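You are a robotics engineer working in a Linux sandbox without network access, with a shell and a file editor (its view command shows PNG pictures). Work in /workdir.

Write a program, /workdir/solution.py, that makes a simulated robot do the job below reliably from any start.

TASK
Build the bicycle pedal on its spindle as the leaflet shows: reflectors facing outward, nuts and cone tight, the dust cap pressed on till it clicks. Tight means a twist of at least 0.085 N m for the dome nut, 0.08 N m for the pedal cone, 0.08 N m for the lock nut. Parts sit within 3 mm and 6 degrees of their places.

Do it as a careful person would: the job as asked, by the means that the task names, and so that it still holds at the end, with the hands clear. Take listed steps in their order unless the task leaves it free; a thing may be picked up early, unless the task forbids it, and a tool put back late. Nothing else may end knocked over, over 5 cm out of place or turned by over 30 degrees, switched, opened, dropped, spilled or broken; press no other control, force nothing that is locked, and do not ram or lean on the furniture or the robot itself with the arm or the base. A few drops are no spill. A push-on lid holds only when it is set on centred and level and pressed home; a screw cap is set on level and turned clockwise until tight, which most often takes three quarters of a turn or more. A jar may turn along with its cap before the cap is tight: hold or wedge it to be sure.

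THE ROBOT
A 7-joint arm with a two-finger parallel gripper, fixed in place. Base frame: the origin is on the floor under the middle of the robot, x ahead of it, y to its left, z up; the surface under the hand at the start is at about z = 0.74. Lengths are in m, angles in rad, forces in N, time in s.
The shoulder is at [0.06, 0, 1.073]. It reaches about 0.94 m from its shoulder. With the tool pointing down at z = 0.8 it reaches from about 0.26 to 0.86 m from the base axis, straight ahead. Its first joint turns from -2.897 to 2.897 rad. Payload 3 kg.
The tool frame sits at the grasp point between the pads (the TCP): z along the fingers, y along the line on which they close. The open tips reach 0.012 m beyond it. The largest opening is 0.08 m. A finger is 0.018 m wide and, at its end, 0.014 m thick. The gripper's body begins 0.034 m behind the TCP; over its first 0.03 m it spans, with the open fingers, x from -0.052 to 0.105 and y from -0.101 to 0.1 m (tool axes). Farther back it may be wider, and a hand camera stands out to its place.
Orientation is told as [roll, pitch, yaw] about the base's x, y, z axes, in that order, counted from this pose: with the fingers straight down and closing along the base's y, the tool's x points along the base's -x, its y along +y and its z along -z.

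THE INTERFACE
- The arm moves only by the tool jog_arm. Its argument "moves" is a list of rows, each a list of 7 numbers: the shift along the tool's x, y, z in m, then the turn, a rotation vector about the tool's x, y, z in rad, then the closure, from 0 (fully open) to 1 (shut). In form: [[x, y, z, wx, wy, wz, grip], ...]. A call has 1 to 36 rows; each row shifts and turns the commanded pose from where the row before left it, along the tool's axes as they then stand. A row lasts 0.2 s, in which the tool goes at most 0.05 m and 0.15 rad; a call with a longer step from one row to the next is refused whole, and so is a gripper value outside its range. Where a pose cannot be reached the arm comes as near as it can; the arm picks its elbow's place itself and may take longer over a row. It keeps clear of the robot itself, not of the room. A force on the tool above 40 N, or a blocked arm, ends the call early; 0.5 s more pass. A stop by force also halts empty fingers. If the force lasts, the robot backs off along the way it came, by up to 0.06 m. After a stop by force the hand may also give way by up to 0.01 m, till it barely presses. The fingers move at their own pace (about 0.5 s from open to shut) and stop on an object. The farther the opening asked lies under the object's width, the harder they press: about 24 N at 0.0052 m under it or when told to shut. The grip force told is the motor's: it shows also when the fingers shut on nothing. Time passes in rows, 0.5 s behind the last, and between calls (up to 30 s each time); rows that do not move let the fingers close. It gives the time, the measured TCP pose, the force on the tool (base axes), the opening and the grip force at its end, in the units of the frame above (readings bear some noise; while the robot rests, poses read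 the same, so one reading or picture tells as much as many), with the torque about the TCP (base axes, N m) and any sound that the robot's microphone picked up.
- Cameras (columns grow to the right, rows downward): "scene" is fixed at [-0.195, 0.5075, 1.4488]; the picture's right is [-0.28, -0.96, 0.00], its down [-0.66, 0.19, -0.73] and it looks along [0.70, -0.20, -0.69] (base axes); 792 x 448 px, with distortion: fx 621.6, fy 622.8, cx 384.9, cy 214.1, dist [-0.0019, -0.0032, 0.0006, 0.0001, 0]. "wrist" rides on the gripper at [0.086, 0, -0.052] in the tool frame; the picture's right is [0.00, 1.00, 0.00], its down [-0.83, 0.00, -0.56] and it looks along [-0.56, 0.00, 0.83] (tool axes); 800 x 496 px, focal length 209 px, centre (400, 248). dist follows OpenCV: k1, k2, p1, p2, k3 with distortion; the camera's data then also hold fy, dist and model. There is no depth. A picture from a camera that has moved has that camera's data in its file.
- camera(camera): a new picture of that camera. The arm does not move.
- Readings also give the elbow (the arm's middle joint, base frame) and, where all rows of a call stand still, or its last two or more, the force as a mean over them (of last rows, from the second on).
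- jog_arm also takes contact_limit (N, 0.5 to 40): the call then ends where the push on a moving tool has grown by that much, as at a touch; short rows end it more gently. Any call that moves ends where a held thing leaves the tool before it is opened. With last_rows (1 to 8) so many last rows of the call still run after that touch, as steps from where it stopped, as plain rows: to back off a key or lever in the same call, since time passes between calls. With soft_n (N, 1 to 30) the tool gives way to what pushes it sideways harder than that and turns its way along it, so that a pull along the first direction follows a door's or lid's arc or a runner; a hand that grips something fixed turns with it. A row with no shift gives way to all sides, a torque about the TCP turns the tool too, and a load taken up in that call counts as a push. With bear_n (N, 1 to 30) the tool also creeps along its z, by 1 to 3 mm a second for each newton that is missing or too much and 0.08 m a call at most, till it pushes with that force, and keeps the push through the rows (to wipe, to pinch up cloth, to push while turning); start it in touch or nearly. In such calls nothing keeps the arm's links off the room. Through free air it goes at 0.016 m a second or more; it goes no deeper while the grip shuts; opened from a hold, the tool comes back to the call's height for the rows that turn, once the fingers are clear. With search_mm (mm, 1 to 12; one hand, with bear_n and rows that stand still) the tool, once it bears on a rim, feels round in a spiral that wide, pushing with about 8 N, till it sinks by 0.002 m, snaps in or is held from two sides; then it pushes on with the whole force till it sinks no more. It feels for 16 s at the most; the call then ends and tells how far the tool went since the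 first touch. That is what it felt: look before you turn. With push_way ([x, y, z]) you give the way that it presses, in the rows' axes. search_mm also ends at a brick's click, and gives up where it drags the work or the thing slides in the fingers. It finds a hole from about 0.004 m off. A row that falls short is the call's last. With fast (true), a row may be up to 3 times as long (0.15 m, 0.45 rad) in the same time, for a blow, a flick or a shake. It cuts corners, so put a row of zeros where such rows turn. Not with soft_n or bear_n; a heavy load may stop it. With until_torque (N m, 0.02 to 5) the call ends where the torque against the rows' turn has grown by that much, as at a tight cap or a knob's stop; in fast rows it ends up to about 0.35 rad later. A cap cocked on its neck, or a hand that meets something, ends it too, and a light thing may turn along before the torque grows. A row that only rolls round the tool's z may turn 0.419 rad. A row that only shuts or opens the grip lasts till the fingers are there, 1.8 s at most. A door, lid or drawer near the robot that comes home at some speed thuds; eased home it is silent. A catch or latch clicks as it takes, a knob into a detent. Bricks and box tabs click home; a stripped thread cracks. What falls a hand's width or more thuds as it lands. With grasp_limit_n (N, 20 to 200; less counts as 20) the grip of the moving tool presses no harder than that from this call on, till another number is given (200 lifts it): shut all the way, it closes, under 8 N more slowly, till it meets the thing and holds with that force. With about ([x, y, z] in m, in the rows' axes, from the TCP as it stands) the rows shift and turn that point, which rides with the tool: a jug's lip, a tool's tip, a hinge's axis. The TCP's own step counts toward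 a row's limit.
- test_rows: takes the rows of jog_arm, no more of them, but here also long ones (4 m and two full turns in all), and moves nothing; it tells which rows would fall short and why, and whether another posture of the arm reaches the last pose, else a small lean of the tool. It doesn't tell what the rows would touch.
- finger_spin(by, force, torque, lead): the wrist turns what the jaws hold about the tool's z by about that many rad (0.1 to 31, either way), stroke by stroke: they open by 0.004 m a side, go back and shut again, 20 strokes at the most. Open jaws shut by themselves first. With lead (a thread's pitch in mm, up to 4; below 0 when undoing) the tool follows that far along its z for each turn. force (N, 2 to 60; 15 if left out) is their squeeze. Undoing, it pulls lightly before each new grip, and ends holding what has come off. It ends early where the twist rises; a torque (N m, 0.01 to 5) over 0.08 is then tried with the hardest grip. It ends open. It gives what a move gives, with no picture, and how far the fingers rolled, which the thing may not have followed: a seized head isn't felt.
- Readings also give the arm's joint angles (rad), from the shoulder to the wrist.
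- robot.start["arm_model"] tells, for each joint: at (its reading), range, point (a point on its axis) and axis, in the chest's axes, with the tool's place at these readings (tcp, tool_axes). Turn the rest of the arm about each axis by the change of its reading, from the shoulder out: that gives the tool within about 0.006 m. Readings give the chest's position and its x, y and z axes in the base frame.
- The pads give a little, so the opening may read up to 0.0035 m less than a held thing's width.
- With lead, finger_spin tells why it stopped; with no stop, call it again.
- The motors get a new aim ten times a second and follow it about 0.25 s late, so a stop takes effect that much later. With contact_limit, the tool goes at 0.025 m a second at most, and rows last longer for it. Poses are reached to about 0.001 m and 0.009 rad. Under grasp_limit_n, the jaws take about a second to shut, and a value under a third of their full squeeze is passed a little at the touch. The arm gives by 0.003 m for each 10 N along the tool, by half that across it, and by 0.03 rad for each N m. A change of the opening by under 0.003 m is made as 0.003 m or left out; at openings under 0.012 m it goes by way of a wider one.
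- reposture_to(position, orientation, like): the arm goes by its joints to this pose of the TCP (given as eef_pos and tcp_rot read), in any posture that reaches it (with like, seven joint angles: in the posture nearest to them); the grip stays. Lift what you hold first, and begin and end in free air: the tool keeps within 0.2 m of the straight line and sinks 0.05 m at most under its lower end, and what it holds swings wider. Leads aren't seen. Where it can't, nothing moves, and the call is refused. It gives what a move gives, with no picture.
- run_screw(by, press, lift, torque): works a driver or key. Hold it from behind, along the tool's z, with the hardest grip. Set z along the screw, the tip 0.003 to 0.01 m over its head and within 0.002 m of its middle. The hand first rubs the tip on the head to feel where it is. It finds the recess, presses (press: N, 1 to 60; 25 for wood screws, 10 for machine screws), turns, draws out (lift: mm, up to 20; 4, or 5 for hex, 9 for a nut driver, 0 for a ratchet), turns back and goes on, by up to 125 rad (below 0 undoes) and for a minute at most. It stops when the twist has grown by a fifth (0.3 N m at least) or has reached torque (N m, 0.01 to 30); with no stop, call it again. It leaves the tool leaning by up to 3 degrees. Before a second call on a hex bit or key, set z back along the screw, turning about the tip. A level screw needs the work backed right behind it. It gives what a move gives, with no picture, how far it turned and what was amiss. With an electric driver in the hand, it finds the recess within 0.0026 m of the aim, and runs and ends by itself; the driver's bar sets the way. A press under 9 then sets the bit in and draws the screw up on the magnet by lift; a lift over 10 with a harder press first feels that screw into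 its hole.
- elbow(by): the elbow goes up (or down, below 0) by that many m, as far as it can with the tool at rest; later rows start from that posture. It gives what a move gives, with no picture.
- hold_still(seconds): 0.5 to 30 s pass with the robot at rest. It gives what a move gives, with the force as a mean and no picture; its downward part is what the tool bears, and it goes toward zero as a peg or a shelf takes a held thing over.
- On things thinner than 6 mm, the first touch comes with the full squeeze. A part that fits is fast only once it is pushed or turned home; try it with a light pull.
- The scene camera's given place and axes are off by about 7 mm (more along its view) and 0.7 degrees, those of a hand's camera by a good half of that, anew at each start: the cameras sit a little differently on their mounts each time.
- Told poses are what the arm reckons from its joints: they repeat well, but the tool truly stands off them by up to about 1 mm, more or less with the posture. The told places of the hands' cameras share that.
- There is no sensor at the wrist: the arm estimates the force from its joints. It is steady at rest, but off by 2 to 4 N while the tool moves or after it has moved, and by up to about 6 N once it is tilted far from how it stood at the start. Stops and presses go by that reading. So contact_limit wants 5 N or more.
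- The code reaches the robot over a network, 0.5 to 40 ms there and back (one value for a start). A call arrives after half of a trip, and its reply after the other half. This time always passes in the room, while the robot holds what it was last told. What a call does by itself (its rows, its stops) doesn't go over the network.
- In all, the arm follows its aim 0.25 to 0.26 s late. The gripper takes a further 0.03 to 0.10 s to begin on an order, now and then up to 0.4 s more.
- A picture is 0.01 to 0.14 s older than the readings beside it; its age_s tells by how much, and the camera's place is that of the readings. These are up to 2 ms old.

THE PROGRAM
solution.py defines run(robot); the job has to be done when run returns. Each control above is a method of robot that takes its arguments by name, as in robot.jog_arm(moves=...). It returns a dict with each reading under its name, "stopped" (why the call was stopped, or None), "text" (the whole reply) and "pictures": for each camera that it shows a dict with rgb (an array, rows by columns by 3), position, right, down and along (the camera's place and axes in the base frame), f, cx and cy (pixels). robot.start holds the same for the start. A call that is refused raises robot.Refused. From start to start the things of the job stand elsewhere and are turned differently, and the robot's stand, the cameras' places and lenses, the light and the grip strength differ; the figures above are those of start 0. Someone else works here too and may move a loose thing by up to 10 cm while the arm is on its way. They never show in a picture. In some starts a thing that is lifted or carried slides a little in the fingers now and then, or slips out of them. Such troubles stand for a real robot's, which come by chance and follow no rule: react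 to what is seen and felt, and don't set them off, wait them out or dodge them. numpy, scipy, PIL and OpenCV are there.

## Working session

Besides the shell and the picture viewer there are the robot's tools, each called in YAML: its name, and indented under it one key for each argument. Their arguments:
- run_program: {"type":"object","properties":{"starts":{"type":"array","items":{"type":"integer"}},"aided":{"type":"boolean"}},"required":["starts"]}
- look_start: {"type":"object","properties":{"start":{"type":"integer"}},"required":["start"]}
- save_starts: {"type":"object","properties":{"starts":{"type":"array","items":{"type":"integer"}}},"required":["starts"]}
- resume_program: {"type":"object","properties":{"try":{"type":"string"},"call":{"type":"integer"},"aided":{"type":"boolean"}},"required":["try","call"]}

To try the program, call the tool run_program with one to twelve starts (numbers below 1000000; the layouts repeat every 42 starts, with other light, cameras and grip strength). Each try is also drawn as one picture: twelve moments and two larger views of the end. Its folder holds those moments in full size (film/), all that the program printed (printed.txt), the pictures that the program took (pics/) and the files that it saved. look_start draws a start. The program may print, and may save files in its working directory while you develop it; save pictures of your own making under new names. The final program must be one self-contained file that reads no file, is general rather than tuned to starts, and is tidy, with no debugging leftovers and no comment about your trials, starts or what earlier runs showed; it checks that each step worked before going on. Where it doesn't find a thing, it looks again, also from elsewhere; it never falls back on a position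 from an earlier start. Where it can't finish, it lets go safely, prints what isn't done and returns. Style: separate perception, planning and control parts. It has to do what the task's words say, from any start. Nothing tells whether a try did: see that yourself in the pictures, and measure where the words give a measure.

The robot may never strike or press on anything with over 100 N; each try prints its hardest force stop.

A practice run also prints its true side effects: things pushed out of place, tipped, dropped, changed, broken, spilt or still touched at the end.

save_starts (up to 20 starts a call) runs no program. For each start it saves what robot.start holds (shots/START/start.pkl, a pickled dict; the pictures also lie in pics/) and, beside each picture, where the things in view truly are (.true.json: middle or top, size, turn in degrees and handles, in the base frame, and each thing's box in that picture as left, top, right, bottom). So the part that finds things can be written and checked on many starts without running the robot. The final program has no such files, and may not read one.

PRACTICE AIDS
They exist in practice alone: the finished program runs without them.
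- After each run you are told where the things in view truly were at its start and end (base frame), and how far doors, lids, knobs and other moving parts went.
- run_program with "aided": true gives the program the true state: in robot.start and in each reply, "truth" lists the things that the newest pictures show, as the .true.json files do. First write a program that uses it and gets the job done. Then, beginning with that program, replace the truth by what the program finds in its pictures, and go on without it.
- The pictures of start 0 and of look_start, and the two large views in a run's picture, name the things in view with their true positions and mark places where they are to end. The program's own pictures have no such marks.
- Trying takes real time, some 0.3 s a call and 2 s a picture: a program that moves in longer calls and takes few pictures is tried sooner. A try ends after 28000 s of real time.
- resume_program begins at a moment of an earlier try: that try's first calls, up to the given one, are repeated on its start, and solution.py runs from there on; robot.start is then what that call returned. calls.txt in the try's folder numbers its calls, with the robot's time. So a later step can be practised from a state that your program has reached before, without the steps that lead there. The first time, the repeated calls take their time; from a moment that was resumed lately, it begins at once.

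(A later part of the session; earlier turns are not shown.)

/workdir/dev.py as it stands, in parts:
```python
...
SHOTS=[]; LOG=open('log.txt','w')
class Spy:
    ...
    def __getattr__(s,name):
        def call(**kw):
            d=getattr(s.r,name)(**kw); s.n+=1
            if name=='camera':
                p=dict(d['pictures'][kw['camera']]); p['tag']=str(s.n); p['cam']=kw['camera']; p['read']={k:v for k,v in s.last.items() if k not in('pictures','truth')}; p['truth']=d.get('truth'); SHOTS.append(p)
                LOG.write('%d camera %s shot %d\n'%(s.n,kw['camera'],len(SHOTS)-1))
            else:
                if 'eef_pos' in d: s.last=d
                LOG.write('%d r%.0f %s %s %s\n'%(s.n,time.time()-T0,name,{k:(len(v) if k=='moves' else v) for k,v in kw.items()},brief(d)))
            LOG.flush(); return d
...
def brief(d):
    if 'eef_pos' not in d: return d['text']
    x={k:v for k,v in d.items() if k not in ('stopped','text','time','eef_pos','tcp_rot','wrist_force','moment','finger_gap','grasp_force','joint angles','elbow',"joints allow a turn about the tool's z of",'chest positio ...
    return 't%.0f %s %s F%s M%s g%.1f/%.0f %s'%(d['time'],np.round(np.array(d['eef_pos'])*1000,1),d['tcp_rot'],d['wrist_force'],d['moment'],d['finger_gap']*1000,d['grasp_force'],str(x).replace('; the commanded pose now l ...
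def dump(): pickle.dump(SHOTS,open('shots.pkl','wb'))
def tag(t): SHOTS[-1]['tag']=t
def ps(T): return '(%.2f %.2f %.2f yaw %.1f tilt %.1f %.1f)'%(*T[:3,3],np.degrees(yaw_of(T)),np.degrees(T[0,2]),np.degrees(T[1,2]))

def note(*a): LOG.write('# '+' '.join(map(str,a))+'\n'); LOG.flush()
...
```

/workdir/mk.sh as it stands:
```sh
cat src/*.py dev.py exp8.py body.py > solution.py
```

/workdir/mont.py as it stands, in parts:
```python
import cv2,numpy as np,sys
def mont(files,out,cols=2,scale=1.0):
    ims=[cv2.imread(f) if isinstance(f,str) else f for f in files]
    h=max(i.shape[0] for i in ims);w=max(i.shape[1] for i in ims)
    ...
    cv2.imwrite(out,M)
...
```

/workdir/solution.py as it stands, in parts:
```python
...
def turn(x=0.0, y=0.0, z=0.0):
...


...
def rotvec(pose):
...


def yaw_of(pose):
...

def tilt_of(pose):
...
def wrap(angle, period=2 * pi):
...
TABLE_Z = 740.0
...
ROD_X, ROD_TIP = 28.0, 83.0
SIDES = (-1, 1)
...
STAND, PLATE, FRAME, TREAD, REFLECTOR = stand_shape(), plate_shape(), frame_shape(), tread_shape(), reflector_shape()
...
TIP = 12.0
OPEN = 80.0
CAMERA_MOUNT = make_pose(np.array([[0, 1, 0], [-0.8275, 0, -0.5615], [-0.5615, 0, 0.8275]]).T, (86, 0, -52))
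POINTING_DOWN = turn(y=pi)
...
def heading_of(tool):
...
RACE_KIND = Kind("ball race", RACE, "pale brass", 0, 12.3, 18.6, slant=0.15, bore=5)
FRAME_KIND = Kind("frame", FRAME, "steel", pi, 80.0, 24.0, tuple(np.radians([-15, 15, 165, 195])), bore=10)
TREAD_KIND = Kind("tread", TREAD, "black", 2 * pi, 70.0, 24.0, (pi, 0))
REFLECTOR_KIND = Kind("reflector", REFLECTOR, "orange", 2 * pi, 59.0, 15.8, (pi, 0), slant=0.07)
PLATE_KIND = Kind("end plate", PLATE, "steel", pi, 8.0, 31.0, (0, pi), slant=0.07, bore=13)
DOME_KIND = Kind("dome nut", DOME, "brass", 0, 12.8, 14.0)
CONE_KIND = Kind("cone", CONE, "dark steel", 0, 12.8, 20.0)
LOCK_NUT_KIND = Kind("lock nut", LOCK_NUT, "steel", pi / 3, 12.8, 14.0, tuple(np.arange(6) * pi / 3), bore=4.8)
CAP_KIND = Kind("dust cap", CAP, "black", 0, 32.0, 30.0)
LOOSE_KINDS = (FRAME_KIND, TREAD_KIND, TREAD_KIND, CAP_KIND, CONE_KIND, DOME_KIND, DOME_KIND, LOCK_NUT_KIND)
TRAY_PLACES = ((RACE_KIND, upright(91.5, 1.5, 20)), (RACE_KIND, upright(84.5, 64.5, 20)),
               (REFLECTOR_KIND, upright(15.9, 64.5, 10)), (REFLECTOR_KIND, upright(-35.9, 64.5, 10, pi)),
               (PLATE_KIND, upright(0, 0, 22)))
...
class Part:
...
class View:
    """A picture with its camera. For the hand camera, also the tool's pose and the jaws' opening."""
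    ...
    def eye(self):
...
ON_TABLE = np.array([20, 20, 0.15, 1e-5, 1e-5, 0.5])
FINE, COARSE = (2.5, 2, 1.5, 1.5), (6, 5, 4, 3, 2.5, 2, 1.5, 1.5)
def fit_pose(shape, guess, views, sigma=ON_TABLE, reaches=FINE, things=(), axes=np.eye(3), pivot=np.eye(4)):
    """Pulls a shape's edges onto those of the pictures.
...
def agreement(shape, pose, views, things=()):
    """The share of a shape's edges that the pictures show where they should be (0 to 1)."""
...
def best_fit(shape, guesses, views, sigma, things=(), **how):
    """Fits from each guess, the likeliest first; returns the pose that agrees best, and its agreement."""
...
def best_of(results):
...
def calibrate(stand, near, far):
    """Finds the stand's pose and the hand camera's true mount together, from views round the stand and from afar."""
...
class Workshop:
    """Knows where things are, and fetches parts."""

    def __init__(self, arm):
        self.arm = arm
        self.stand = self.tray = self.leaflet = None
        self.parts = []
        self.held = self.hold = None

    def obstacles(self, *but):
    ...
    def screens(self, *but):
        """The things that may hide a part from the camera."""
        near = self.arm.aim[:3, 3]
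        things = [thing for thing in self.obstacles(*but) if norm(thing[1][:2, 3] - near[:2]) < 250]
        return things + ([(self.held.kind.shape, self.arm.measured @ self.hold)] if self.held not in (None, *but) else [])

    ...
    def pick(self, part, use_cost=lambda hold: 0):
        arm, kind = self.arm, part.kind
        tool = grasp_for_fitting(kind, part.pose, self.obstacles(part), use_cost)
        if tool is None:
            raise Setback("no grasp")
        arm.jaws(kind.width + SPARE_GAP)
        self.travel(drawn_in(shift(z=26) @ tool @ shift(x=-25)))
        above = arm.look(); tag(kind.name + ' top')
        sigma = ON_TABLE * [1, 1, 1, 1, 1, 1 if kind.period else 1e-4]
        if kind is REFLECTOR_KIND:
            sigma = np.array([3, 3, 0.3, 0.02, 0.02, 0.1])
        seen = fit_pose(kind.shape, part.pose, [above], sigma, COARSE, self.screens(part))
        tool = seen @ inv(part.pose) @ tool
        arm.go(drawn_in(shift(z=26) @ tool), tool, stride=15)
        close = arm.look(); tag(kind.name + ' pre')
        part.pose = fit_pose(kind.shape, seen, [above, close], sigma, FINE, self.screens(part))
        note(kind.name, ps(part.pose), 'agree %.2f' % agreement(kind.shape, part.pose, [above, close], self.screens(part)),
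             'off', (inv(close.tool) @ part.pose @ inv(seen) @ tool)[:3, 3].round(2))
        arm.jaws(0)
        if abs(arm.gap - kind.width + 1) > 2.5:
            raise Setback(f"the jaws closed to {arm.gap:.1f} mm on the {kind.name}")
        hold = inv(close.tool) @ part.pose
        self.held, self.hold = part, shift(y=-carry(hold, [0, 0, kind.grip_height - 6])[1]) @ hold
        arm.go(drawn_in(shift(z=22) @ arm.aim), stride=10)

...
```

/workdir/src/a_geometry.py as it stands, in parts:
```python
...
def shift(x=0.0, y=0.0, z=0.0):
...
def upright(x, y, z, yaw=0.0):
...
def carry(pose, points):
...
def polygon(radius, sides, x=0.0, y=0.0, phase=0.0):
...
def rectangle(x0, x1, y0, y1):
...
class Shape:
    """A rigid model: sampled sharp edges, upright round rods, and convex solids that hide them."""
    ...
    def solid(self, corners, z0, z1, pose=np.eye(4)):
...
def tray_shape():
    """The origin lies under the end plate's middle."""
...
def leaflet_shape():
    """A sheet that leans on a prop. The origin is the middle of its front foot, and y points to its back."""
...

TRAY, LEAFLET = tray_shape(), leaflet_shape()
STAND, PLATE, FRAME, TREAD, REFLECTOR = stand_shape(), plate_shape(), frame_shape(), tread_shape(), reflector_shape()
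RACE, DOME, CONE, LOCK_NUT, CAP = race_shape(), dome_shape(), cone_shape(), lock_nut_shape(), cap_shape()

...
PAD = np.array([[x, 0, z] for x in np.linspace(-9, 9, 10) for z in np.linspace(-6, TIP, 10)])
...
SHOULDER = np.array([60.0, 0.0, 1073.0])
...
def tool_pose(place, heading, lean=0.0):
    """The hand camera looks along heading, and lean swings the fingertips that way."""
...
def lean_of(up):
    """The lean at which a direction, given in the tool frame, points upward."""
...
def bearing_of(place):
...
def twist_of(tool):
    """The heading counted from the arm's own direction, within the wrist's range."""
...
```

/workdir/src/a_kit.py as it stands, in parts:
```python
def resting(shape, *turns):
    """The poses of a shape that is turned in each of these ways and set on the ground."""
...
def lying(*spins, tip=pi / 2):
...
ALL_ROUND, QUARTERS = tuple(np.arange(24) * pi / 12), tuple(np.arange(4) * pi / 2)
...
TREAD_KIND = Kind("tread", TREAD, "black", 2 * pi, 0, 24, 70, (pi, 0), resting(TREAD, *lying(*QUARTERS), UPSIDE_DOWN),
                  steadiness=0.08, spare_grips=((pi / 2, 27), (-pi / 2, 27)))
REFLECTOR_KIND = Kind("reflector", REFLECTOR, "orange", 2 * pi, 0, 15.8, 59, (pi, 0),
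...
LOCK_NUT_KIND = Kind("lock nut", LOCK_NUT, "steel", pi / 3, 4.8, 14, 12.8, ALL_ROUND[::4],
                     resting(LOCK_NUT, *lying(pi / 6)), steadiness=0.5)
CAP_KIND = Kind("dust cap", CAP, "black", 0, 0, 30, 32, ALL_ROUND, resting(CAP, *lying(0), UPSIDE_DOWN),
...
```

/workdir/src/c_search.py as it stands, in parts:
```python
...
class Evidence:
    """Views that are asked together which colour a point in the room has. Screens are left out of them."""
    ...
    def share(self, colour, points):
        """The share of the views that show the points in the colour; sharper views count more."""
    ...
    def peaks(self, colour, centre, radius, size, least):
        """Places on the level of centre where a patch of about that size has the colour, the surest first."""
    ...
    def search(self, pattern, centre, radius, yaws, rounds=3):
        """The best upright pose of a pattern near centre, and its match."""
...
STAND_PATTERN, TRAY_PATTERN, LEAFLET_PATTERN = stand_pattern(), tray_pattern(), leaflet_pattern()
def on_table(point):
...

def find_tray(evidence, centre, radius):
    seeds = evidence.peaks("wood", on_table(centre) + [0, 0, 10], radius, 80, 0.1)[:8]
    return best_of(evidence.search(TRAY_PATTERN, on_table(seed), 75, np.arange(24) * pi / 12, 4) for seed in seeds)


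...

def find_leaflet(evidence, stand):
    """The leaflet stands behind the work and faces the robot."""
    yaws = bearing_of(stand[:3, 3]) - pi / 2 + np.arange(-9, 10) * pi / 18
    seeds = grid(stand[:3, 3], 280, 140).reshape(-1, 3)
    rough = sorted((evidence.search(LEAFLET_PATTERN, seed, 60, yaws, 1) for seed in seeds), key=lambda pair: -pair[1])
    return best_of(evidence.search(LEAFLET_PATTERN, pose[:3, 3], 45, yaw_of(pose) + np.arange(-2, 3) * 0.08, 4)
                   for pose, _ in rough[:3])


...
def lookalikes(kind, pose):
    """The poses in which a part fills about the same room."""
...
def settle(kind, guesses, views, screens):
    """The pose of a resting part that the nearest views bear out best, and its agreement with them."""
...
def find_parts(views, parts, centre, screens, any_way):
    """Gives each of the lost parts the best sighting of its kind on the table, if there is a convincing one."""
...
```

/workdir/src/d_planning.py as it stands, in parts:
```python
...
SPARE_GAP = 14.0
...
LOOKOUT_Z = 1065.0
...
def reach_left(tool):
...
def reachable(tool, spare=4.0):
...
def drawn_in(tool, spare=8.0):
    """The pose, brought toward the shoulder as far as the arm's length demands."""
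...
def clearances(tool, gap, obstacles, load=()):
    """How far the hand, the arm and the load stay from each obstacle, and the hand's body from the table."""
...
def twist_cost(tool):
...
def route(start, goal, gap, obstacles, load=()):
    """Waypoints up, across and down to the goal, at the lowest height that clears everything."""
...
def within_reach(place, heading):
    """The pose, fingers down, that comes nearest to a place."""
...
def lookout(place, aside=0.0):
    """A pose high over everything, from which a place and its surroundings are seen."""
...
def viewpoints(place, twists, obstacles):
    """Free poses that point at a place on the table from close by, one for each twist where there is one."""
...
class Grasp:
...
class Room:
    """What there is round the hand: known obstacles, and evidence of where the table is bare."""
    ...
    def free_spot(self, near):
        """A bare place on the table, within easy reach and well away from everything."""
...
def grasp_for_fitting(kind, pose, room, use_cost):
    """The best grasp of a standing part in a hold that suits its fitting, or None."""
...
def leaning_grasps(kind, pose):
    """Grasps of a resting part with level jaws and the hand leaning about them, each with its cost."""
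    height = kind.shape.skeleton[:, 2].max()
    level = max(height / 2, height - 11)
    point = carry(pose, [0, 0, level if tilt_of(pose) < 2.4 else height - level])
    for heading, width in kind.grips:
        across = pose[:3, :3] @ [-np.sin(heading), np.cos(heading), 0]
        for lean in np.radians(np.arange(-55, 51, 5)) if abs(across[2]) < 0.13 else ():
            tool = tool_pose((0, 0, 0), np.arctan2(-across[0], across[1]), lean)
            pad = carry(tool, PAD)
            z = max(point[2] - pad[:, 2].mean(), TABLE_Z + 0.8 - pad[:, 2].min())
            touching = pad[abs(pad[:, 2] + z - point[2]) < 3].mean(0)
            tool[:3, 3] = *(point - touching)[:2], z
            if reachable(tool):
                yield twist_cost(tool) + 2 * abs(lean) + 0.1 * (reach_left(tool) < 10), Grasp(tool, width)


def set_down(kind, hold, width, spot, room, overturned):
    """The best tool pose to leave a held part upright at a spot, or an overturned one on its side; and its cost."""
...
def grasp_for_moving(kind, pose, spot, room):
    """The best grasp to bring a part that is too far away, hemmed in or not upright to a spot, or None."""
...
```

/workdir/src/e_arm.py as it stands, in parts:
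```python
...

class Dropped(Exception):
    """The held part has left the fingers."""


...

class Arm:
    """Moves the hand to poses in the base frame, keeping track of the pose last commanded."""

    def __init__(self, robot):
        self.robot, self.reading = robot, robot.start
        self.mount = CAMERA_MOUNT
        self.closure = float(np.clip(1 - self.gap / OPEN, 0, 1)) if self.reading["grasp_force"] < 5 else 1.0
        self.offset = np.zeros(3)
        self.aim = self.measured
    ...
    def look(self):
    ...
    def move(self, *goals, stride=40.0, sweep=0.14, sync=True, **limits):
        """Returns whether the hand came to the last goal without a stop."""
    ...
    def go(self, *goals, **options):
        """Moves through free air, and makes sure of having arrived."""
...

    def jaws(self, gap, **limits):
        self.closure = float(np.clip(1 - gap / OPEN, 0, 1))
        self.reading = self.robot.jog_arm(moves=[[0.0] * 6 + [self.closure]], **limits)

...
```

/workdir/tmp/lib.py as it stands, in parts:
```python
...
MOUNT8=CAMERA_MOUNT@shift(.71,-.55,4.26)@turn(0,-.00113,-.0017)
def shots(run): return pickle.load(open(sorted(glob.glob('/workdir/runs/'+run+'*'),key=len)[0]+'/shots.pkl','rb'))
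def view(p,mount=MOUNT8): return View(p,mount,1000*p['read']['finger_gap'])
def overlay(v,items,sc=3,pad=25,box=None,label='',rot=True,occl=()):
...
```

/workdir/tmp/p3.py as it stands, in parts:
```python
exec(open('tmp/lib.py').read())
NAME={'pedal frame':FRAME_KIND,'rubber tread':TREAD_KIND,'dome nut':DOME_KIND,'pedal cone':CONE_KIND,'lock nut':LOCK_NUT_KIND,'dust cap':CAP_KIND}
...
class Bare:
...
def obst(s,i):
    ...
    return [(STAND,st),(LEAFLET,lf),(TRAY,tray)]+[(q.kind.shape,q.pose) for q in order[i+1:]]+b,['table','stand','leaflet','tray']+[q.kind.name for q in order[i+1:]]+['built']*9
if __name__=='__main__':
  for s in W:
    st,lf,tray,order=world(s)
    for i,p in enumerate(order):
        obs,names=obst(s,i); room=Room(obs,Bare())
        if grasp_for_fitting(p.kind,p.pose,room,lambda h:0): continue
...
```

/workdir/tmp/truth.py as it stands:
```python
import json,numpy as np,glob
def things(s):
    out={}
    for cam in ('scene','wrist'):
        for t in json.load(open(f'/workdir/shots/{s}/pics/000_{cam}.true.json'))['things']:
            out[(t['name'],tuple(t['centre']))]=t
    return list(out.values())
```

```bash
cd /workdir && python3 - <<'E'
s=open('src/a_kit.py').read()
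s=s.replace('''spare_grips=((pi / 2, 27), (-pi / 2, 27)))''','''spare_grips=tuple((a, 24 * abs(np.cos(a)) + 27 * abs(np.sin(a))) for a in ALL_ROUND))''')
s=s.replace('''resting(LOCK_NUT, *lying(pi / 6)), steadiness=0.5)''','''resting(LOCK_NUT, *lying(pi / 6)), steadiness=0.5, spare_grips=tuple((a, 16) for a in ALL_ROUND))''')
open('src/a_kit.py','w').write(s)
s=open('src/a_geometry.py').read()
s=s.replace('''TRAY, LEAFLET = tray_shape(), leaflet_shape()
''','''TRAY, LEAFLET = tray_shape(), leaflet_shape()
WHOLE_PEDAL = Shape().solid(rectangle(-44, 44, -12, 12), 38, 129).solid(polygon(15.5, 16), 38, 149)
''')
open('src/a_geometry.py','w').write(s)
s=open('src/d_planning.py').read()
s=s.replace('''            tool[:3, 3] = *(point - touching)[:2], z
            if reachable(tool):
                yield twist_cost(tool) + 2 * abs(lean) + 0.1 * (reach_left(tool) < 10), Grasp(tool, width)
''','''            for aside in (0, -4, 4):
                tool = shift(*(point - touching + aside * np.cross(across, [0, 0, 1]))[:2], z) @ tool_at_zero
                if reachable(tool):
                    cost = 2 * abs(lean) + 0.05 * (width - kind.width) + abs(aside) / 4 + 0.2 * (reach_left(tool) < 10)
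                    yield cost + twist_cost(tool), Grasp(tool, width)
''').replace('''            tool = tool_pose((0, 0, 0), np.arctan2(-across[0], across[1]), lean)
            pad = carry(tool, PAD)''','''            tool_at_zero = tool_pose((0, 0, 0), np.arctan2(-across[0], across[1]), lean)
            pad = carry(tool_at_zero, PAD)''')
open('src/d_planning.py','w').write(s)
s=open('tmp/p3.py').read()
i=s.index("        obs,names=obst(s,i)")
s=s[:i]+'''        if i in (0,4,5,6,9): 
            obs,names=obst(s,i)
            if not grasp_for_fitting(p.kind,p.pose,Room(obs,Bare()),lambda h:0): print(s,'TRAY PART',p.kind.name)
            continue
        if grasp_for_fitting(p.kind,p.pose,Room([(STAND,st),(LEAFLET,lf),(TRAY,tray),(WHOLE_PEDAL,st)],Bare()),lambda h:0):
            if grasp_for_fitting(p.kind,p.pose,Room(obst(s,i)[0],Bare()),lambda h:0): continue
        N+=1; out=[]
        others=[q for q in order if q is not p]
        for obs,names in (([(STAND,st),(LEAFLET,lf),(TRAY,tray)]+[(q.kind.shape,q.pose) for q in others],['table','stand','leaflet','tray']+[q.kind.name for q in others]),obst(s,i)):
            R=[]
            for c,g in sorted(leaning_grasps(p.kind,p.pose),key=lambda a:a[0]):
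                cl=clearances(g.tool,g.width+SPARE_GAP,obs); R.append((cl.min(),names[cl.argmin()],np.degrees(lean_of(g.tool[2,:3])).round(),np.degrees(twist_of(g.tool)).round(),round(reach_left(g.tool)),round(g.width)))
                if R[-1][0]>6: break
            R.sort(key=lambda r:-r[0]); out.append(R[0] if R else (-99,))
            if out[-1][0]>6: break
        if max(o[0] for o in out)<6: print(s,p.kind.name,'r%.0f'%norm(p.pose[:2,3]-SHOULDER[:2]),'spindle at',carry(inv(upright(*p.pose[:3,3],bearing_of(p.pose[:3,3]))),st[:3,3])[:2].round(),[('%.1f'%r[0],*map(str,r[1:])) for r in out])
  print(N,'moves')
'''
s=s.replace("if __name__=='__main__':\n","if __name__=='__main__':\n  N=0\n")
open('tmp/p3.py','w').write(s)
E
time python3 tmp/p3.py
```

```text
2 tread r818 spindle at [-62. -12.] [('1.2', 'stand', '-55.0', '114.0', '26', '30'), ('-0.2', 'stand', '10.0', '-35.0', '10', '30')]
2 lock nut r878 spindle at [-129.   94.] [('3.3', 'reflector', '-35.0', '165.0', '7', '16'), ('-2.9', 'built', '-45.0', '181.0', '9', '16')]
10 dust cap r734 spindle at [-55.  12.] [('5.5', 'stand', '-10.0', '-37.0', '37', '30'), ('-6.2', 'built', '0.0', '-22.0', '62', '30')]
11 dome nut r677 spindle at [ 7. 79.] [('-1.8', 'stand', '5.0', '-66.0', '126', '14'), ('5.3', 'built', '15.0', '84.0', '122', '14')]
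16 lock nut r637 spindle at [ 45. -11.] [('1.6', 'stand', '10.0', '-30.0', '190', '16'), ('1.0', 'stand', '15.0', '-30.0', '201', '16')]
23 dome nut r625 spindle at [-64. -34.] [('5.7', 'stand', '5.0', '5.0', '183', '14'), ('5.7', 'stand', '20.0', '185.0', '93', '14')]
36 TRAY PART reflector
37 dome nut r880 spindle at [-200.  -14.] [('-24.7', 'stand', '35.0', '-16.0', '6', '14'), ('-34.6', 'built', '35.0', '-16.0', '6', '14')]
37 lock nut r844 spindle at [-173.  118.] [('4.5', 'tray', '20.0', '27.0', '4', '16'), ('4.5', 'tray', '20.0', '27.0', '4', '16')]
76 moves
real	0m54.982s
user	0m55.201s
sys	0m0.047s
```

```bash
cd /workdir && cat > src/f_workshop.py <<'E'


# ======================================================================================
# Finding and fetching parts
# ======================================================================================

class Workshop:
    """Knows where things are, and fetches parts."""

    def __init__(self, arm):
        self.arm = arm
        self.stand = self.tray = self.leaflet = self.evidence = None
        self.parts = []
        self.held = self.hold = None

    def fixtures(self):
        things = (STAND, self.stand), (TRAY, self.tray), (LEAFLET, self.leaflet)
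        return [(shape, pose) for shape, pose in things if pose is not None]

    def obstacles(self, *but):
        return self.fixtures() + [(part.kind.shape, part.pose) for part in self.parts
                                  if not part.lost and part not in (self.held, *but)]

    def screens(self, part, *but):
        """The things that may hide a part from the camera."""
        return [(shape, pose) for shape, pose in self.obstacles(part, *but)
                if norm((pose - part.pose)[:2, 3]) < 150 + shape.radius]

    def room(self, *but):
        return Room(self.obstacles(*but), self.evidence)

    def travel(self, goal):
        load = [(self.held.kind.shape, self.hold)] if self.held else []
        self.arm.go(*route(self.arm.aim, goal, self.arm.gap, self.obstacles(), load))

    def look_from(self, tool):
        self.travel(tool)
        return self.arm.look()

    def rise(self, height):
        self.arm.go(drawn_in(shift(z=max(0, height - self.arm.aim[2, 3])) @ self.arm.aim, 4), stride=15)

    # ---- Finding ----

    def first_views(self):
        """The pictures at the start, then ones from a sweep high over the tables."""
        pictures = self.arm.robot.start["pictures"]
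        yield View(pictures["scene"])
        yield View(pictures["wrist"], self.arm.mount, self.arm.gap)
        first = bearing_of(self.arm.aim[:3, 3])
        for bearing in (*np.arange(first, 1.9, 0.5), *np.arange(1.5, -1.9, -0.5)):
            self.arm.go(lookout(carry(upright(*SHOULDER, bearing), [520, 0, 0])))
            yield self.arm.look()

    def find_fixtures(self):
        """Finds the tray, the stand and the leaflet; returns the views from above that showed them."""
        self.rise(LOOKOUT_Z)
        for view in self.first_views():
            work = find_work(Evidence([view]), SHOULDER, 900)
            if work:
                tray, stand = work
                near = np.sign(wrap(bearing_of(self.arm.aim[:3, 3]) - bearing_of(stand[:3, 3]))) or 1
                views = [self.look_from(lookout(stand[:3, 3], 130 * side)) for side in (near, -near)]
                evidence = Evidence(views)
                work = find_work(evidence, tray[:3, 3], 150)
                if work:
                    self.tray, self.stand = work
                    self.leaflet = find_leaflet(evidence, self.stand)
                    return views
        raise Unfinished("the stand and the tray of the pedal's kit were not found")

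    def beside_stand(self, side):
        place = self.stand[:3, 3] + carry(turn(z=yaw_of(self.leaflet)), [270 * side, -20, 190])
        return within_reach(place, bearing_of(place))

    def survey(self):
        """Looks at the stand from all round, which also shows how the hand camera sits, and finds the parts."""
        far = self.find_fixtures()
        side = np.sign(wrap(bearing_of(self.arm.aim[:3, 3]) - bearing_of(self.stand[:3, 3]))) or 1
        far.append(self.look_from(self.beside_stand(side)))
        place = self.stand[:3, 3] + [0, 0, 170]
        near = [self.look_from(drawn_in(tool_pose(place, bearing_of(place) + twist) @ shift(x=-15)))
                for twist in np.radians([-100, -45, 10, 65, 120, 180])]
        far.append(self.look_from(self.beside_stand(-side)))
        self.stand, self.arm.mount, score = calibrate(refined(Evidence(near), STAND_PATTERN, self.stand), near, far)
        note('stand', ps(self.stand), 'cal %.2f' % score, (inv(CAMERA_MOUNT) @ self.arm.mount)[:3, 3].round(1))  #D
        if score < 0.5:
            raise Setback("the pictures of the stand do not agree")
        self.evidence = Evidence(near + far)
        self.leaflet = refined(self.evidence, LEAFLET_PATTERN, self.leaflet)
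        self.tray = fit_pose(TRAY, refined(self.evidence, TRAY_PATTERN, self.tray), near + far, ON_TABLE, COARSE)
        note('tray', ps(self.tray), 'leaflet', ps(self.leaflet))  #D
        self.parts = [Part(kind, self.tray @ place, place) for kind, place in TRAY_PLACES]
        loose = [Part(kind, self.stand, lost=True) for kind in LOOSE_KINDS]
        find_parts(near + far, loose, self.stand[:3, 3], self.obstacles(), any_way=False)
        self.parts += loose

    def look_into_tray(self, views):
        """Follows the tray if it has been moved, and finds lost parts that are at their places in it."""
        self.tray = follow_tray(self.tray, views)
        for part in self.parts:
            if part.place is not None:
                pose, score = settle(part.kind, [self.tray @ part.place], views, self.screens(part))
                note(' tray', ps(self.tray), part.kind.name, part.lost, '%.2f' % score)  #D
                if score > SEEN or not part.lost:
                    part.pose, part.lost = pose if score > SEEN else self.tray @ part.place, False

    def locate(self, part):
        """Searches for a lost part: where it was last known, then ever farther afield. Returns whether it is found."""
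        views = []
        around = carry(upright(*self.stand[:3, 3], yaw_of(self.leaflet)),
                       [[0, -170, 0], [-220, -170, 0], [-220, 40, 0], [220, 40, 0], [220, -170, 0]])
        for places, twists in (([part.pose[:3, 3]], (0, 1.6, pi)), (around, (0.3,)), (around[::-1], (2.4,))):
            for place in places:
                views += [self.look_from(tool) for tool in viewpoints(place, twists, self.obstacles())]
            if views:
                self.look_into_tray(views)
                lost = [other for other in self.parts if other.lost]
                find_parts(views, lost, self.stand[:3, 3], self.obstacles(), any_way=True)
                if not part.lost:
                    return True
        return False

    def confirm(self, part, views):
        """Checks that a part is where it was thought to be, and takes its pose anew."""
        guesses = lookalikes(part.kind, part.pose) if part.place is None else [part.pose]
        pose, score = settle(part.kind, guesses, views, self.screens(part))
        note(' confirm', part.kind.name, ps(pose), 'moved %.1f' % norm((pose - part.pose)[:3, 3]), '%.2f' % score)  #D
        if score < SEEN:
            part.lost = True
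            raise Setback(f"the {part.kind.name} is not where it was")
        part.pose = pose

    # ---- Fetching ----

    def pick(self, part, plan):
        """Takes a part with the grasp that plan() gives, planning anew if the part turns out to rest otherwise."""
        arm, kind = self.arm, part.kind
        grasp, expected = plan(), part.pose
        arm.jaws(grasp.width + SPARE_GAP)
        above = shift(z=max(45, TABLE_Z + 110 - grasp.tool[2, 3])) @ grasp.tool
        views = [self.look_from(drawn_in(above))]
        self.confirm(part, views)
        if norm((part.pose - expected)[:3, 3]) > 1.5 or norm(rotvec(inv(expected) @ part.pose)) > 0.05:
            grasp, expected = plan(), part.pose
            if norm(rotvec(inv(arm.aim) @ grasp.tool)) > 0.3:
                arm.jaws(grasp.width + SPARE_GAP)
                views.append(self.look_from(drawn_in(shift(z=(above - grasp.tool)[2, 3]) @ grasp.tool)))
        arm.go(drawn_in(shift(z=26) @ part.pose @ inv(expected) @ grasp.tool, 4))
        views.append(arm.look())
        self.confirm(part, views)
        arm.reach_down(part.pose @ inv(expected) @ grasp.tool)
        arm.jaws(0)
        if not 0.7 * kind.width < arm.gap < grasp.width + 3:
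            raise Setback(f"the jaws closed to {arm.gap:.1f} mm on the {kind.name}")
        view = arm.look(); tag(kind.name + ' gripped')  #D
        self.held, self.hold = part, hold_at_rest(kind, part.pose, view, self.screens(part))
        note(' took', kind.name, 'gap %.1f' % arm.gap, 'lean %.0f twist %.0f' % (np.degrees(lean_of(arm.aim[2, :3])), np.degrees(twist_of(arm.aim))), 'hold', ps(POINTING_DOWN @ self.hold))  #D
        self.rise(arm.aim[2, 3] + 25)

    def check_hold(self):
        """Looks at how the part hangs in the fingers."""
        if self.arm.gap < 0.5 * self.held.kind.width:
            raise Dropped
        self.hold = hold_in_flight(self.held.kind, self.hold, self.arm.look())

    def release(self):
        part, self.held = self.held, None
        part.pose, part.place = self.arm.measured @ self.hold, None
        self.arm.jaws(self.arm.gap + 10)

    def put_down(self, spot, overturned=False):
        """Leaves the held part on the table: upright, or on its side if it was overturned."""
        part, width = self.held, self.arm.gap
        for rise in (60, 12):
            tool = set_down(part.kind, self.hold, width, spot, self.room(), overturned)[0]
            if tool is None:
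                raise Setback(f"the {part.kind.name} cannot be put down as it is held")
            if rise > 20:
                self.travel(shift(z=rise) @ tool)
                self.check_hold()
        self.arm.go(shift(z=rise) @ tool)
        self.arm.move(shift(z=-0.5) @ tool, stride=1.5, contact_limit=6)
        self.release()
        self.rise(TABLE_Z + 120)
        part.pose = upright(*on_table(part.pose[:3, 3]), yaw_of(part.pose))
        part.lost = overturned

    def plan_move(self, part, spot):
        grasp = grasp_for_moving(part.kind, part.pose, spot, self.room(part))
        if grasp is None:
            raise NoGrasp(f"there is no way to take the {part.kind.name}")
        return grasp

    def bring_closer(self, part):
        """Moves a part to a free spot within easy reach."""
        spot = self.room(part).free_spot(part.pose[:3, 3])
        overturned = tilt_of(part.pose) > 2.4
        self.pick(part, lambda: self.plan_move(part, spot))
        self.put_down(spot, overturned)

    def fetch(self, part, use_cost):
        """Ends with the part in the fingers, in a hold that suits its fitting."""
        def plan():
            grasp = grasp_for_fitting(part.kind, part.pose, self.room(part), use_cost)
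            if grasp is None:
                raise NoGrasp(f"the {part.kind.name} cannot be taken as it rests")
            return grasp

        for _ in range(4):
            if part.lost and not self.locate(part):
                raise Unfinished(f"the {part.kind.name} is nowhere to be seen")
            try:
                return self.pick(part, plan)
            except NoGrasp:
                self.bring_closer(part)
        raise Setback(f"the {part.kind.name} does not come to rest upright")

    def persist(self, action, attempts=8):
        """Repeats an action until it goes through, drawing the hand back after each setback."""
        for _ in range(attempts):
            try:
                return action()
            except Setback as setback:
                print(f"Setback: {setback}.")
                note('SETBACK', setback)  #D
                self.draw_back(isinstance(setback, Dropped))
        raise Unfinished("too many setbacks")

    def draw_back(self, dropped):
        if self.held and dropped:
            self.held.pose, self.held.lost, self.held = self.arm.measured @ self.hold, True, None
        if not self.held:
            self.arm.jaws(min(OPEN, self.arm.gap + 10))
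        try:
            self.rise(max(TABLE_Z + 170, self.arm.aim[2, 3] + 20))
        except Setback as setback:
            self.draw_back(True) if isinstance(setback, Dropped) and self.held else None

    def clear_the_way(self):
        """Brings closer those parts that are out of reach, or that the growing pedal would hem in."""
        def attempt(part):
            room = Room([*self.fixtures(), (WHOLE_PEDAL, self.stand)], self.evidence)
            if part.lost and not self.locate(part) or grasp_for_fitting(part.kind, part.pose, room, lambda hold: 0):
                return
            try:
                self.bring_closer(part)
            except NoGrasp:
                note('no grasp yet for', part.kind.name)  #D
                return

        for part in self.parts:
            if part.place is None:
                self.persist(lambda: attempt(part))
E
cat > src/g_job.py <<'E'


# ======================================================================================
# The leaflet's steps
# ======================================================================================

STROKE = 1.15
ALONG = (0, pi)
FRAME_Z, TREAD_Z, PLATE_Z = 38.5, 3.1, 71.0


@dataclass
class Step:
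    name: str
    kind: Kind
    seat: np.ndarray        # where the part belongs, counted from its carrier
    carrier: Part           # the part that takes it; None for the stand
    entry: float            # how far over its seat the part first meets the spindle, a rod or the slot
    stop: float             # how far over its seat it is let go, or meets its thread
    headings: tuple = ()    # for a part that is round or a nut: those of the hand that keep clear of the rest
    pitch: float = 0.0      # of its thread
    twist: float = 0.0      # N m to which it is tightened
    part: Part = None


class Assembly:
    """Builds the pedal."""

    def __init__(self, shop):
        self.shop, self.arm = shop, shop.arm
        self.frame = next(part for part in shop.parts if part.kind is FRAME_KIND)
        self.done = []

    def steps(self):
        frame, turning = self.frame, tuple(heading + STROKE / 2 for heading in ALONG)
        sides = turn(), turn(z=pi)
        yield Step("lower ball race", RACE_KIND, shift(z=36), None, 107, 76, ALL_ROUND)
        yield Step("frame", FRAME_KIND, shift(z=FRAME_Z), None, 104.5, 0)
        for side in sides:
            yield Step("tread", TREAD_KIND, side @ shift(ROD_X, 0, TREAD_Z), frame, 80, 0)
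        for tread in [step.part for step in self.done if step.kind is TREAD_KIND]:
            yield Step("reflector", REFLECTOR_KIND, shift(9.7, 0, 8), tread, 60, 15)
        yield Step("end plate", PLATE_KIND, shift(z=PLATE_Z), frame, 33.5, 0)
        for side in sides:
            yield Step("dome nut", DOME_KIND, side @ shift(ROD_X, 0, PLATE_Z + 4), frame, 8, 5.5, turning, 0.8, 0.1)
        yield Step("upper ball race", RACE_KIND, shift(z=117.8), None, 25.2, 5, (-0.4, 0, 0.4, pi - 0.4, pi, pi + 0.4))
        yield Step("cone", CONE_KIND, shift(z=123.1), None, 20, 4.5, turning, 1.0, 0.12)
        yield Step("lock nut", LOCK_NUT_KIND, shift(z=133.1), None, 10, 7, ALL_ROUND, 1.0, 0.15)
        yield Step("dust cap", CAP_KIND, shift(z=75.4), frame, 35, 3.5, ALL_ROUND)

    def seat_of(self, step):
        return (self.shop.stand if step.carrier is None else step.carrier.pose) @ step.seat

    def best_seat(self, step, hold):
        """Of the equivalent poses of a part in its seat, the one that suits the arm best with this hold; and its cost."""
        seat, options = self.seat_of(step), []
        if step.headings:
            spins = np.array(step.headings) - heading_of(inv(hold))
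        else:
            spins = np.arange(0, 2 * pi - 0.01, step.kind.period)
        for spin in spins:
            tool = seat @ turn(z=spin) @ inv(hold)
            tools = [tool, tool @ turn(z=STROKE)] if step.pitch else [tool]
            if all(reachable(tool, 0) for tool in tools):
                options.append((max(map(twist_cost, tools)), seat @ turn(z=spin)))
        return min(options, key=lambda option: option[0], default=(np.inf, None))[::-1]

    # ---- Checking ----

    def inspect(self, count=2):
        """Views of the pedal from that many sides."""
        stand, tools = self.shop.stand, []
        for heading in np.arange(12) * pi / 6:
            tool = drawn_in(stand @ tool_pose((0, 0, 172), heading) @ shift(x=-15))
            if reachable(tool) and heading % pi > 0.1 and (count > 2 or heading % (pi / 2) > 0.1):
                tools.append(tool)
        tools.sort(key=twist_of)
        now = twist_of(self.arm.aim)
        spans = [tools[first:first + 3 * count - 2:3] for first in range(len(tools))]
        spans = [span for span in spans if len(span) == max(map(len, spans))]
        chosen = min((way for span in spans for way in (span, span[::-1])), key=lambda way: abs(twist_of(way[0]) - now))
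        views = [self.shop.look_from(tool) for tool in chosen]
        self.follow_frame(views)
        return views

    def follow_frame(self, views):
        """The frame has some play between its pegs, and what it carries goes with it."""
        if self.frame.fitted:
            before = self.frame.pose
            self.frame.pose = fit_pose(FRAME, before, views, FRAME_PLAY, FINE, self.shop.screens(self.frame))
            note(' frame', ps(inv(self.shop.stand) @ self.frame.pose), '%.2f' % agreement(FRAME, self.frame.pose, views, self.shop.screens(self.frame)))  #D
            for step in self.done:
                if step.carrier is not None:
                    step.part.pose = self.frame.pose @ inv(before) @ step.part.pose

    def measure(self, step, views, rises=(0, 4)):
        """Takes the pose of a part on the pedal anew; returns it as counted from its seat, or None if it is not seen."""
        part, seat = step.part, self.seat_of(step)
        if part.kind is REFLECTOR_KIND:
            pose, score = seat, reflector_shows(seat, views, self.shop.screens(part, step.carrier))
        else:
            pose, score = fit_seated(part.kind, seat, rises, views, self.shop.screens(part))
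        note(' seen', step.name, ps(inv(seat) @ pose), '%.2f' % score)  #D
        if score < SEATED:
            return None
        part.pose = pose
        return inv(seat) @ pose

    def in_place(self, step, offset):
        spin = wrap(yaw_of(offset), step.kind.period) if step.kind.period and not step.pitch else 0
        return offset is not None and norm(offset[:3, 3]) < 2 and max(abs(spin), tilt_of(offset)) < 0.07

    # ---- Fitting ----

    def line_up(self, goal):
        """Brings the held part to a pose, always by the same short way so that the joints' play repeats."""
        arm, hold = self.arm, self.shop.hold
        tool = goal @ inv(hold)
        run_in = carry(turn(z=bearing_of(goal[:3, 3])), [0, 2, 4])
        for _ in range(4):
            arm.move(shift(*run_in) @ tool, tool, tool, sync=False)
            miss = (goal - arm.measured @ hold)[:2, 3]
            if norm(miss) < 0.2:
                break
            tool = shift(*miss) @ tool
        note('  line', miss.round(2))  #D
        return tool

    def lower(self, tool, seat, step):
        """Lowers the held part till its stop or till it sticks, slowly where it may; returns how far over its seat."""
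        left = (self.arm.measured @ self.shop.hold - seat)[2, 3]
        while True:
            levels = [left]
            while levels[-1] > step.stop - 1:
                delicate = levels[-1] > step.entry - 5 or levels[-1] < step.stop + 9
                levels.append(levels[-1] - (1.2 if delicate else 3.5))
            self.arm.move(*(shift(z=level) @ tool for level in (*levels[1:-1], step.stop - 1)), contact_limit=7)
            before, left = left, (self.arm.measured @ self.shop.hold - seat)[2, 3]
            note('  lowered to', (self.arm.measured @ self.shop.hold - seat)[:3, 3].round(2), self.arm.force, bool(self.arm.reading['stopped']))  #D
            if left < step.stop + 1.2 or before - left < 1.2:
                return left

    def insert(self, step):
        """Threads the held part on as far as its stop; where it sticks, it is lifted a little and tried aside."""
        shop = self.shop
        seat, left = self.best_seat(step, shop.hold)[0], step.entry
        if seat is None:
            raise Setback(f"the {step.name} cannot be fitted as it is held")
        shop.travel(shift(z=step.entry + 10) @ seat @ inv(shop.hold))
        shop.check_hold(); tag(step.name + ' hover')  #D
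        for hop in hops(step.kind):
            rise = left + 1.5
            tool = shift(z=-rise) @ self.line_up(shift(z=rise) @ seat @ hop)
            left = self.lower(tool, seat, step)
            if left < step.stop + 1.2:
                return
        raise Setback(f"the {step.name} sticks {left:.0f} mm over its seat")

    def screw_down(self, step, rise):
        """Runs a nut down from that far over its seat and tightens it. Returns whether the twist was reached."""
        arm, kind = self.arm, step.kind
        axis = (self.seat_of(step) @ shift(z=TIP + 1.3))[:3, 3]
        if kind is LOCK_NUT_KIND:
            for _ in range(3):
                if arm.spin(by=31, lead=step.pitch, torque=step.twist):
                    return arm.spin(by=1.0, lead=step.pitch, torque=step.twist)
            return False
        start = tool_pose(axis, heading_of(arm.aim))
        arm.roll(STROKE)
        arm.jaws(kind.width + 7)
        arm.go(start)
        arm.strokes(int((rise / step.pitch - 0.8) * 2 * pi / STROKE) - 1, STROKE, start)
        stops = 0
        for _ in range(14):
            arm.go(start)
            stops = (stops + 1) * arm.spin(by=STROKE - 0.05, lead=step.pitch, torque=step.twist)
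            if stops == 2:
                return True
        return False

    def press_home(self, step):
        """Presses the held cap down till it clicks."""
        self.arm.move(shift(z=-step.stop - 8) @ self.arm.aim, stride=1.5, contact_limit=25)
        note('  pressed', self.arm.reading.get('heard'), self.arm.force)  #D

    def attempt(self, step):
        shop, part = self.shop, step.part
        if shop.held is not part:
            shop.fetch(part, lambda hold: self.best_seat(step, hold)[1])
        self.insert(step)
        if step.kind is CAP_KIND:
            self.press_home(step)
        if step.pitch:
            part.pose, shop.held = self.seat_of(step), None
            tight = self.screw_down(step, step.stop)
            note('  tight', tight)  #D
        else:
            shop.release()
        part.pose = self.seat_of(step)
        shop.rise(TABLE_Z + 172)
        offset = self.measure(step, self.inspect(3 if step.kind in (FRAME_KIND, TREAD_KIND) else 2))
        if offset is None or not self.in_place(step, offset):
            note('NOT IN PLACE', step.name)  #D
        if step.kind is FRAME_KIND and abs(wrap(yaw_of(part.pose) - yaw_of(shop.stand))) > 1:
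            part.pose = part.pose @ turn(z=pi)

    def build(self):
        shop = self.shop
        for step in self.steps():
            note('STEP', step.name)  #D
            step.part = min((part for part in shop.parts if part.kind is step.kind and not part.fitted),
                            key=lambda part: (part.lost, norm(part.pose[:2, 3])))
            shop.persist(lambda: self.attempt(step))
            step.part.fitted = True
            self.done.append(step)


def run(robot):
    robot = Spy(robot)  #D
    shop = Workshop(Arm(robot))
    try:
        shop.persist(shop.survey, 3)
        shop.clear_the_way()
        Assembly(shop).build()
        shop.rise(LOOKOUT_Z)
    except Unfinished as reason:
        print(f"Not finished: {reason}.")
    finally:  #D
        dump()  #D
E
python3 - <<'E'
s=open('src/c_search.py').read()
i,j=s.index('def find_tray'),s.index('def find_leaflet')
s=s[:i]+'''def find_work(evidence, centre, radius):
    """The poses of the pedal's tray, within a radius of centre, and of the stand beside it; or None."""
    seeds = evidence.peaks("wood", on_table(centre) + [0, 0, 10], radius, 80, 0.1)[:8]
    tray, match = best_of(evidence.search(TRAY_PATTERN, on_table(seed), 75, ALL_ROUND, 4) for seed in seeds)
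    if match < 0.55:
        return None
    seeds = evidence.peaks("blue", on_table(tray[:3, 3]) + [0, 0, 12], 330, 50, 0.05)[:5]
    stand, match = best_of(evidence.search(STAND_PATTERN, on_table(seed), 30, ALL_ROUND[:12], 4) for seed in seeds)
    return (tray, stand) if match > 0.45 else None


def refined(evidence, pattern, pose):
    return evidence.search(pattern, pose[:3, 3], 12, yaw_of(pose) + np.arange(-2, 3) * 0.04)[0]


def follow_tray(tray, views):
    """The tray's pose: as it was, unless the views bear out another one nearby much better."""
    rough = Evidence(views).search(TRAY_PATTERN, tray[:3, 3], 120, yaw_of(tray) + np.arange(-4, 5) * 0.15, 5)[0]
    poses = [fit_pose(TRAY, guess, views, ON_TABLE, COARSE) for guess in (tray, rough)]
    scores = [agreement(TRAY, pose, views) for pose in poses]
    return poses[int(scores[1] > scores[0] + 0.1)] if max(scores) > 0.3 else tray


'''+s[j:]
s=s.replace('''                   for pose, _ in rough[:3])
''','''                   for pose, _ in rough[:3])[0]
''')
s+='''

SEEN, SEATED = 0.4, 0.0
FRAME_PLAY = np.array([0.7, 0.7, 0.3, 0.008, 0.008, 0.04])


def hold_at_rest(kind, pose, view, screens):
    """The pose, in the tool frame, of a part that the jaws have just closed on."""
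    hold = inv(view.tool) @ pose
    centred = view.tool @ shift(y=-carry(hold, kind.shape.middle * [0, 0, 1])[1]) @ hold
    spin = 1e-4 if not kind.period else 0.1
    seen = fit_pose(kind.shape, centred, [view], [1.5, 0.3, 0.1, 0.005, 0.005, spin], (4, 3, *FINE), screens,
                    axes=turn(z=heading_of(view.tool))[:3, :3], pivot=shift(*kind.shape.middle * [0, 0, 1]))
    note('  at rest: off', hold[:2, 3].round(2), 'change', (inv(view.tool) @ (seen - centred))[:3, 3].round(2), np.degrees(rotvec(seen @ inv(centred))).round(1), '%.2f' % agreement(kind.shape, seen, [view], screens))  #D
    return inv(view.tool) @ seen


def hold_in_flight(kind, hold, view):
    """The hold anew: in the fingers a part may slide along them, and a long one may swing between them."""
    long = kind.tall or kind is PLATE_KIND
    sigma = [0.15, 0.15, 2.0, 0.005, 0.04 if long else 0.005, 0.04 if kind.period else 1e-4]
    guesses = [view.tool @ shift(z=4 + slide) @ turn(y=swing) @ shift(z=-4) @ hold
               for slide in (0, 3, 6) for swing in ((0, -0.1, 0.1) if long else (0,))]
    seen, score = best_fit(kind.shape, guesses, [view], sigma, axes=view.tool[:3, :3],
                           pivot=shift(*carry(inv(hold), [0, 0, 4])))
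    note('  in flight: change', (inv(view.tool) @ seen - hold)[:3, 3].round(2), np.degrees(rotvec(inv(view.tool) @ seen @ inv(hold))).round(1), '%.2f <- %.2f' % (score, agreement(kind.shape, view.tool @ hold, [view])))  #D
    return inv(view.tool) @ seen


def fit_seated(kind, seat, rises, views, screens):
    """The pose of a part that is in its seat or stuck over it, and its agreement with the views."""
    spins = (0,) if not kind.period else np.arange(4) * pi / 12 if kind is LOCK_NUT_KIND else (0, -0.15, 0.15)
    sigma = [1.5, 1.5, 1.0, 0.015, 0.015, 0.08 if kind.period else 1e-4]
    return best_fit(kind.shape, [seat @ upright(0, 0, rise, spin) for rise in rises for spin in spins], views, sigma, screens)


def reflector_shows(seat, views, screens):
    """How surely there is orange where a seated reflector's top is, and none above it."""
    evidence = Evidence(views, screens)
    top = np.array([[x, y, 57] for x in (0, 1.5, 3) for y in (-3, 0, 3)], float)
    inside, over = (evidence.share("orange", carry(seat, top + [0, 0, rise])[None]).mean() for rise in (0, 12))
    note('  orange %.2f over %.2f' % (inside, over))  #D
    return inside - over
'''
open('src/c_search.py','w').write(s)

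s=open('src/d_planning.py').read()
s+='''

def hops(kind):
    """Offsets from its seat at which a part is tried, one after the other."""
    yield np.eye(4)
    for size in (0.7, 1.4, 2.1):
        if kind in (FRAME_KIND, PLATE_KIND):
            yield from (turn(z=side * size * 0.035) for side in SIDES)
        yield from (shift(x, y) for x, y in polygon(size, 4 if size < 1 else 6))
'''
open('src/d_planning.py','w').write(s)

s=open('src/e_arm.py').read()
i,j=s.index('class Dropped'),s.index('class Arm')
s=s[:i]+'''class Unfinished(Exception):
    """The job cannot be finished."""


class Setback(Exception):
    """A step went wrong in a way that another attempt may mend."""


class NoGrasp(Setback):
    """The hand cannot get at a part in the way that is needed."""


class Dropped(Setback):
    def __str__(self):
        return "the part has left the fingers"


'''+s[j:]
i=s.index('    def jaws')
s=s[:i]+'''    def reach_down(self, goal):
        """Lowers the open hand round a part, gently."""
        for _ in range(2):
            if self.move(goal, goal, goal, stride=4, contact_limit=9):
                break
        if norm((self.measured - goal)[:3, 3]) > 2.5:
            raise Setback("the hand does not come down to the part")

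    def jaws(self, gap):
        self.closure = float(np.clip(1 - gap / OPEN, 0, 1))
        self.reading = self.robot.jog_arm(moves=[[0.0] * 6 + [self.closure]])

    def roll(self, angle):
        self.move(self.aim @ turn(z=angle), self.aim @ turn(z=angle))

    def strokes(self, count, angle, start):
        """Turns a nut clockwise stroke by stroke, beginning and ending with open jaws at the pose start."""
        def rows(roll, closure):
            return [[0.0] * 6 + [closure]] + [[0.0] * 5 + [roll / 3, closure]] * 3 + [[0.0] * 6 + [closure]]

        for first in range(0, count, 3):
            self.reading = self.robot.jog_arm(moves=(rows(angle, 1.0) + rows(-angle, self.closure)) * min(3, count - first))
            if self.reading["stopped"]:
                self.aim = self.measured
                self.jaws(OPEN * (1 - self.closure))
            self.go(start)

    def spin(self, **how):
        """One call of the robot's own nut turning, which ends with open jaws. Returns whether the twist was reached."""
        self.reading = self.robot.finger_spin(**how)
        self.aim, self.closure = self.measured, float(np.clip(1 - self.gap / OPEN, 0, 1))
        note('  spin', self.reading['text'][-90:].replace('\\n', ' '))  #D
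        return "twist at the wrist rose" in self.reading["text"]
'''
open('src/e_arm.py','w').write(s)
s=open('dev.py').read()
s=s.replace("""d['grasp_force'],str(x)""","""d['grasp_force'],'q%.2f '%d['joint angles'][2]+str(x)""").replace("""if x else '')""","""if x else 'q%.2f'%d['joint angles'][2])""")
s=s.replace("p['truth']=d.get('truth'); SHOTS","p['truth']=d.get('truth'); p['mount']=s.arm.mount if hasattr(s,'arm') else None; SHOTS")
open('dev.py','w').write(s)
E
echo 'cat src/*.py dev.py > solution.py' > mk.sh; sh mk.sh; cat dev.py | sed -n 5,16p; python3 -c "
import ast;ast.parse(open('/workdir/solution.py').read())"; python3 -m pyflakes solution.py 2>/dev/null | head; du -sh runs; df -h /workdir | tail -1
```

```text
SHOTS=[]; LOG=open('log.txt','w')
class Spy:
    def __init__(s,robot): s.r=robot; s.start=robot.start; s.Refused=robot.Refused; s.last=robot.start; s.n=0
    def __getattr__(s,name):
        def call(**kw):
            d=getattr(s.r,name)(**kw); s.n+=1
            if name=='camera':
                p=dict(d['pictures'][kw['camera']]); p['tag']=str(s.n); p['cam']=kw['camera']; p['read']={k:v for k,v in s.last.items() if k not in('pictures','truth')}; p['truth']=d.get('truth'); p['mount']=s.arm.mount if hasattr(s,'arm') else None; SHOTS.append(p)
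                LOG.write('%d camera %s shot %d\n'%(s.n,kw['camera'],len(SHOTS)-1))
            else:
                if 'eef_pos' in d: s.last=d
                LOG.write('%d r%.0f %s %s %s\n'%(s.n,time.time()-T0,name,{k:(len(v) if k=='moves' else v) for k,v in kw.items()},brief(d)))
1.1G	runs
/dev/vda        252G  2.6G   79G   4% /
```

```bash
cd /workdir && ls runs/024_start37/pics | head -5; python3 - <<'E'
s=open('dev.py').read()
s=s.replace("p['mount']=s.arm.mount if hasattr(s,'arm') else None; SHOTS","p['mount']=s.arm.mount; del p['rgb']; SHOTS")
open('dev.py','w').write(s)
s=open('src/g_job.py').read()
s=s.replace("    shop = Workshop(Arm(robot))\n","    shop = Workshop(Arm(robot))\n    robot.arm = shop.arm  #D\n")
open('src/g_job.py','w').write(s)
for f in ('src/g_job.py','src/f_workshop.py'):
    s=open(f).read()
    import re
    s=re.sub(r"^( *)(.*); (tag\(.*\))  #D$",r"\1\2\n\1\3  #D",s,flags=re.M)
    open(f,'w').write(s)
s=open('tmp/lib.py').read()
s=s.replace("def shots(run): return pickle.load(open(sorted(glob.glob('/workdir/runs/'+run+'*'),key=len)[0]+'/shots.pkl','rb'))","""def rundir(run): return sorted(glob.glob('/workdir/runs/'+run+'*'),key=len)[0]
class Shot(dict):
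    def __missing__(s,k):
        if k!='rgb': raise KeyError(k)
        return cv2.imread(s['file'])[...,::-1].copy()
def shots(run):
    d=rundir(run); S=[Shot(p) for p in pickle.load(open(d+'/shots.pkl','rb'))]
    F=sorted(glob.glob(d+'/pics/*_wrist.png'),key=lambda f:int(f.split('/')[-1].split('_')[0]))
    for p,f in zip(S,F[len(F)-len(S):]): p['file']=f
    return S""").replace("def view(p,mount=MOUNT8): return View(p,mount,","def view(p,mount=None): return View(p,p.get('mount',MOUNT8) if mount is None else mount,")
open('tmp/lib.py','w').write(s)
E
sh mk.sh
```

```text
000_scene.json
000_scene.png
000_wrist.json
000_wrist.png
003_wrist.json
```

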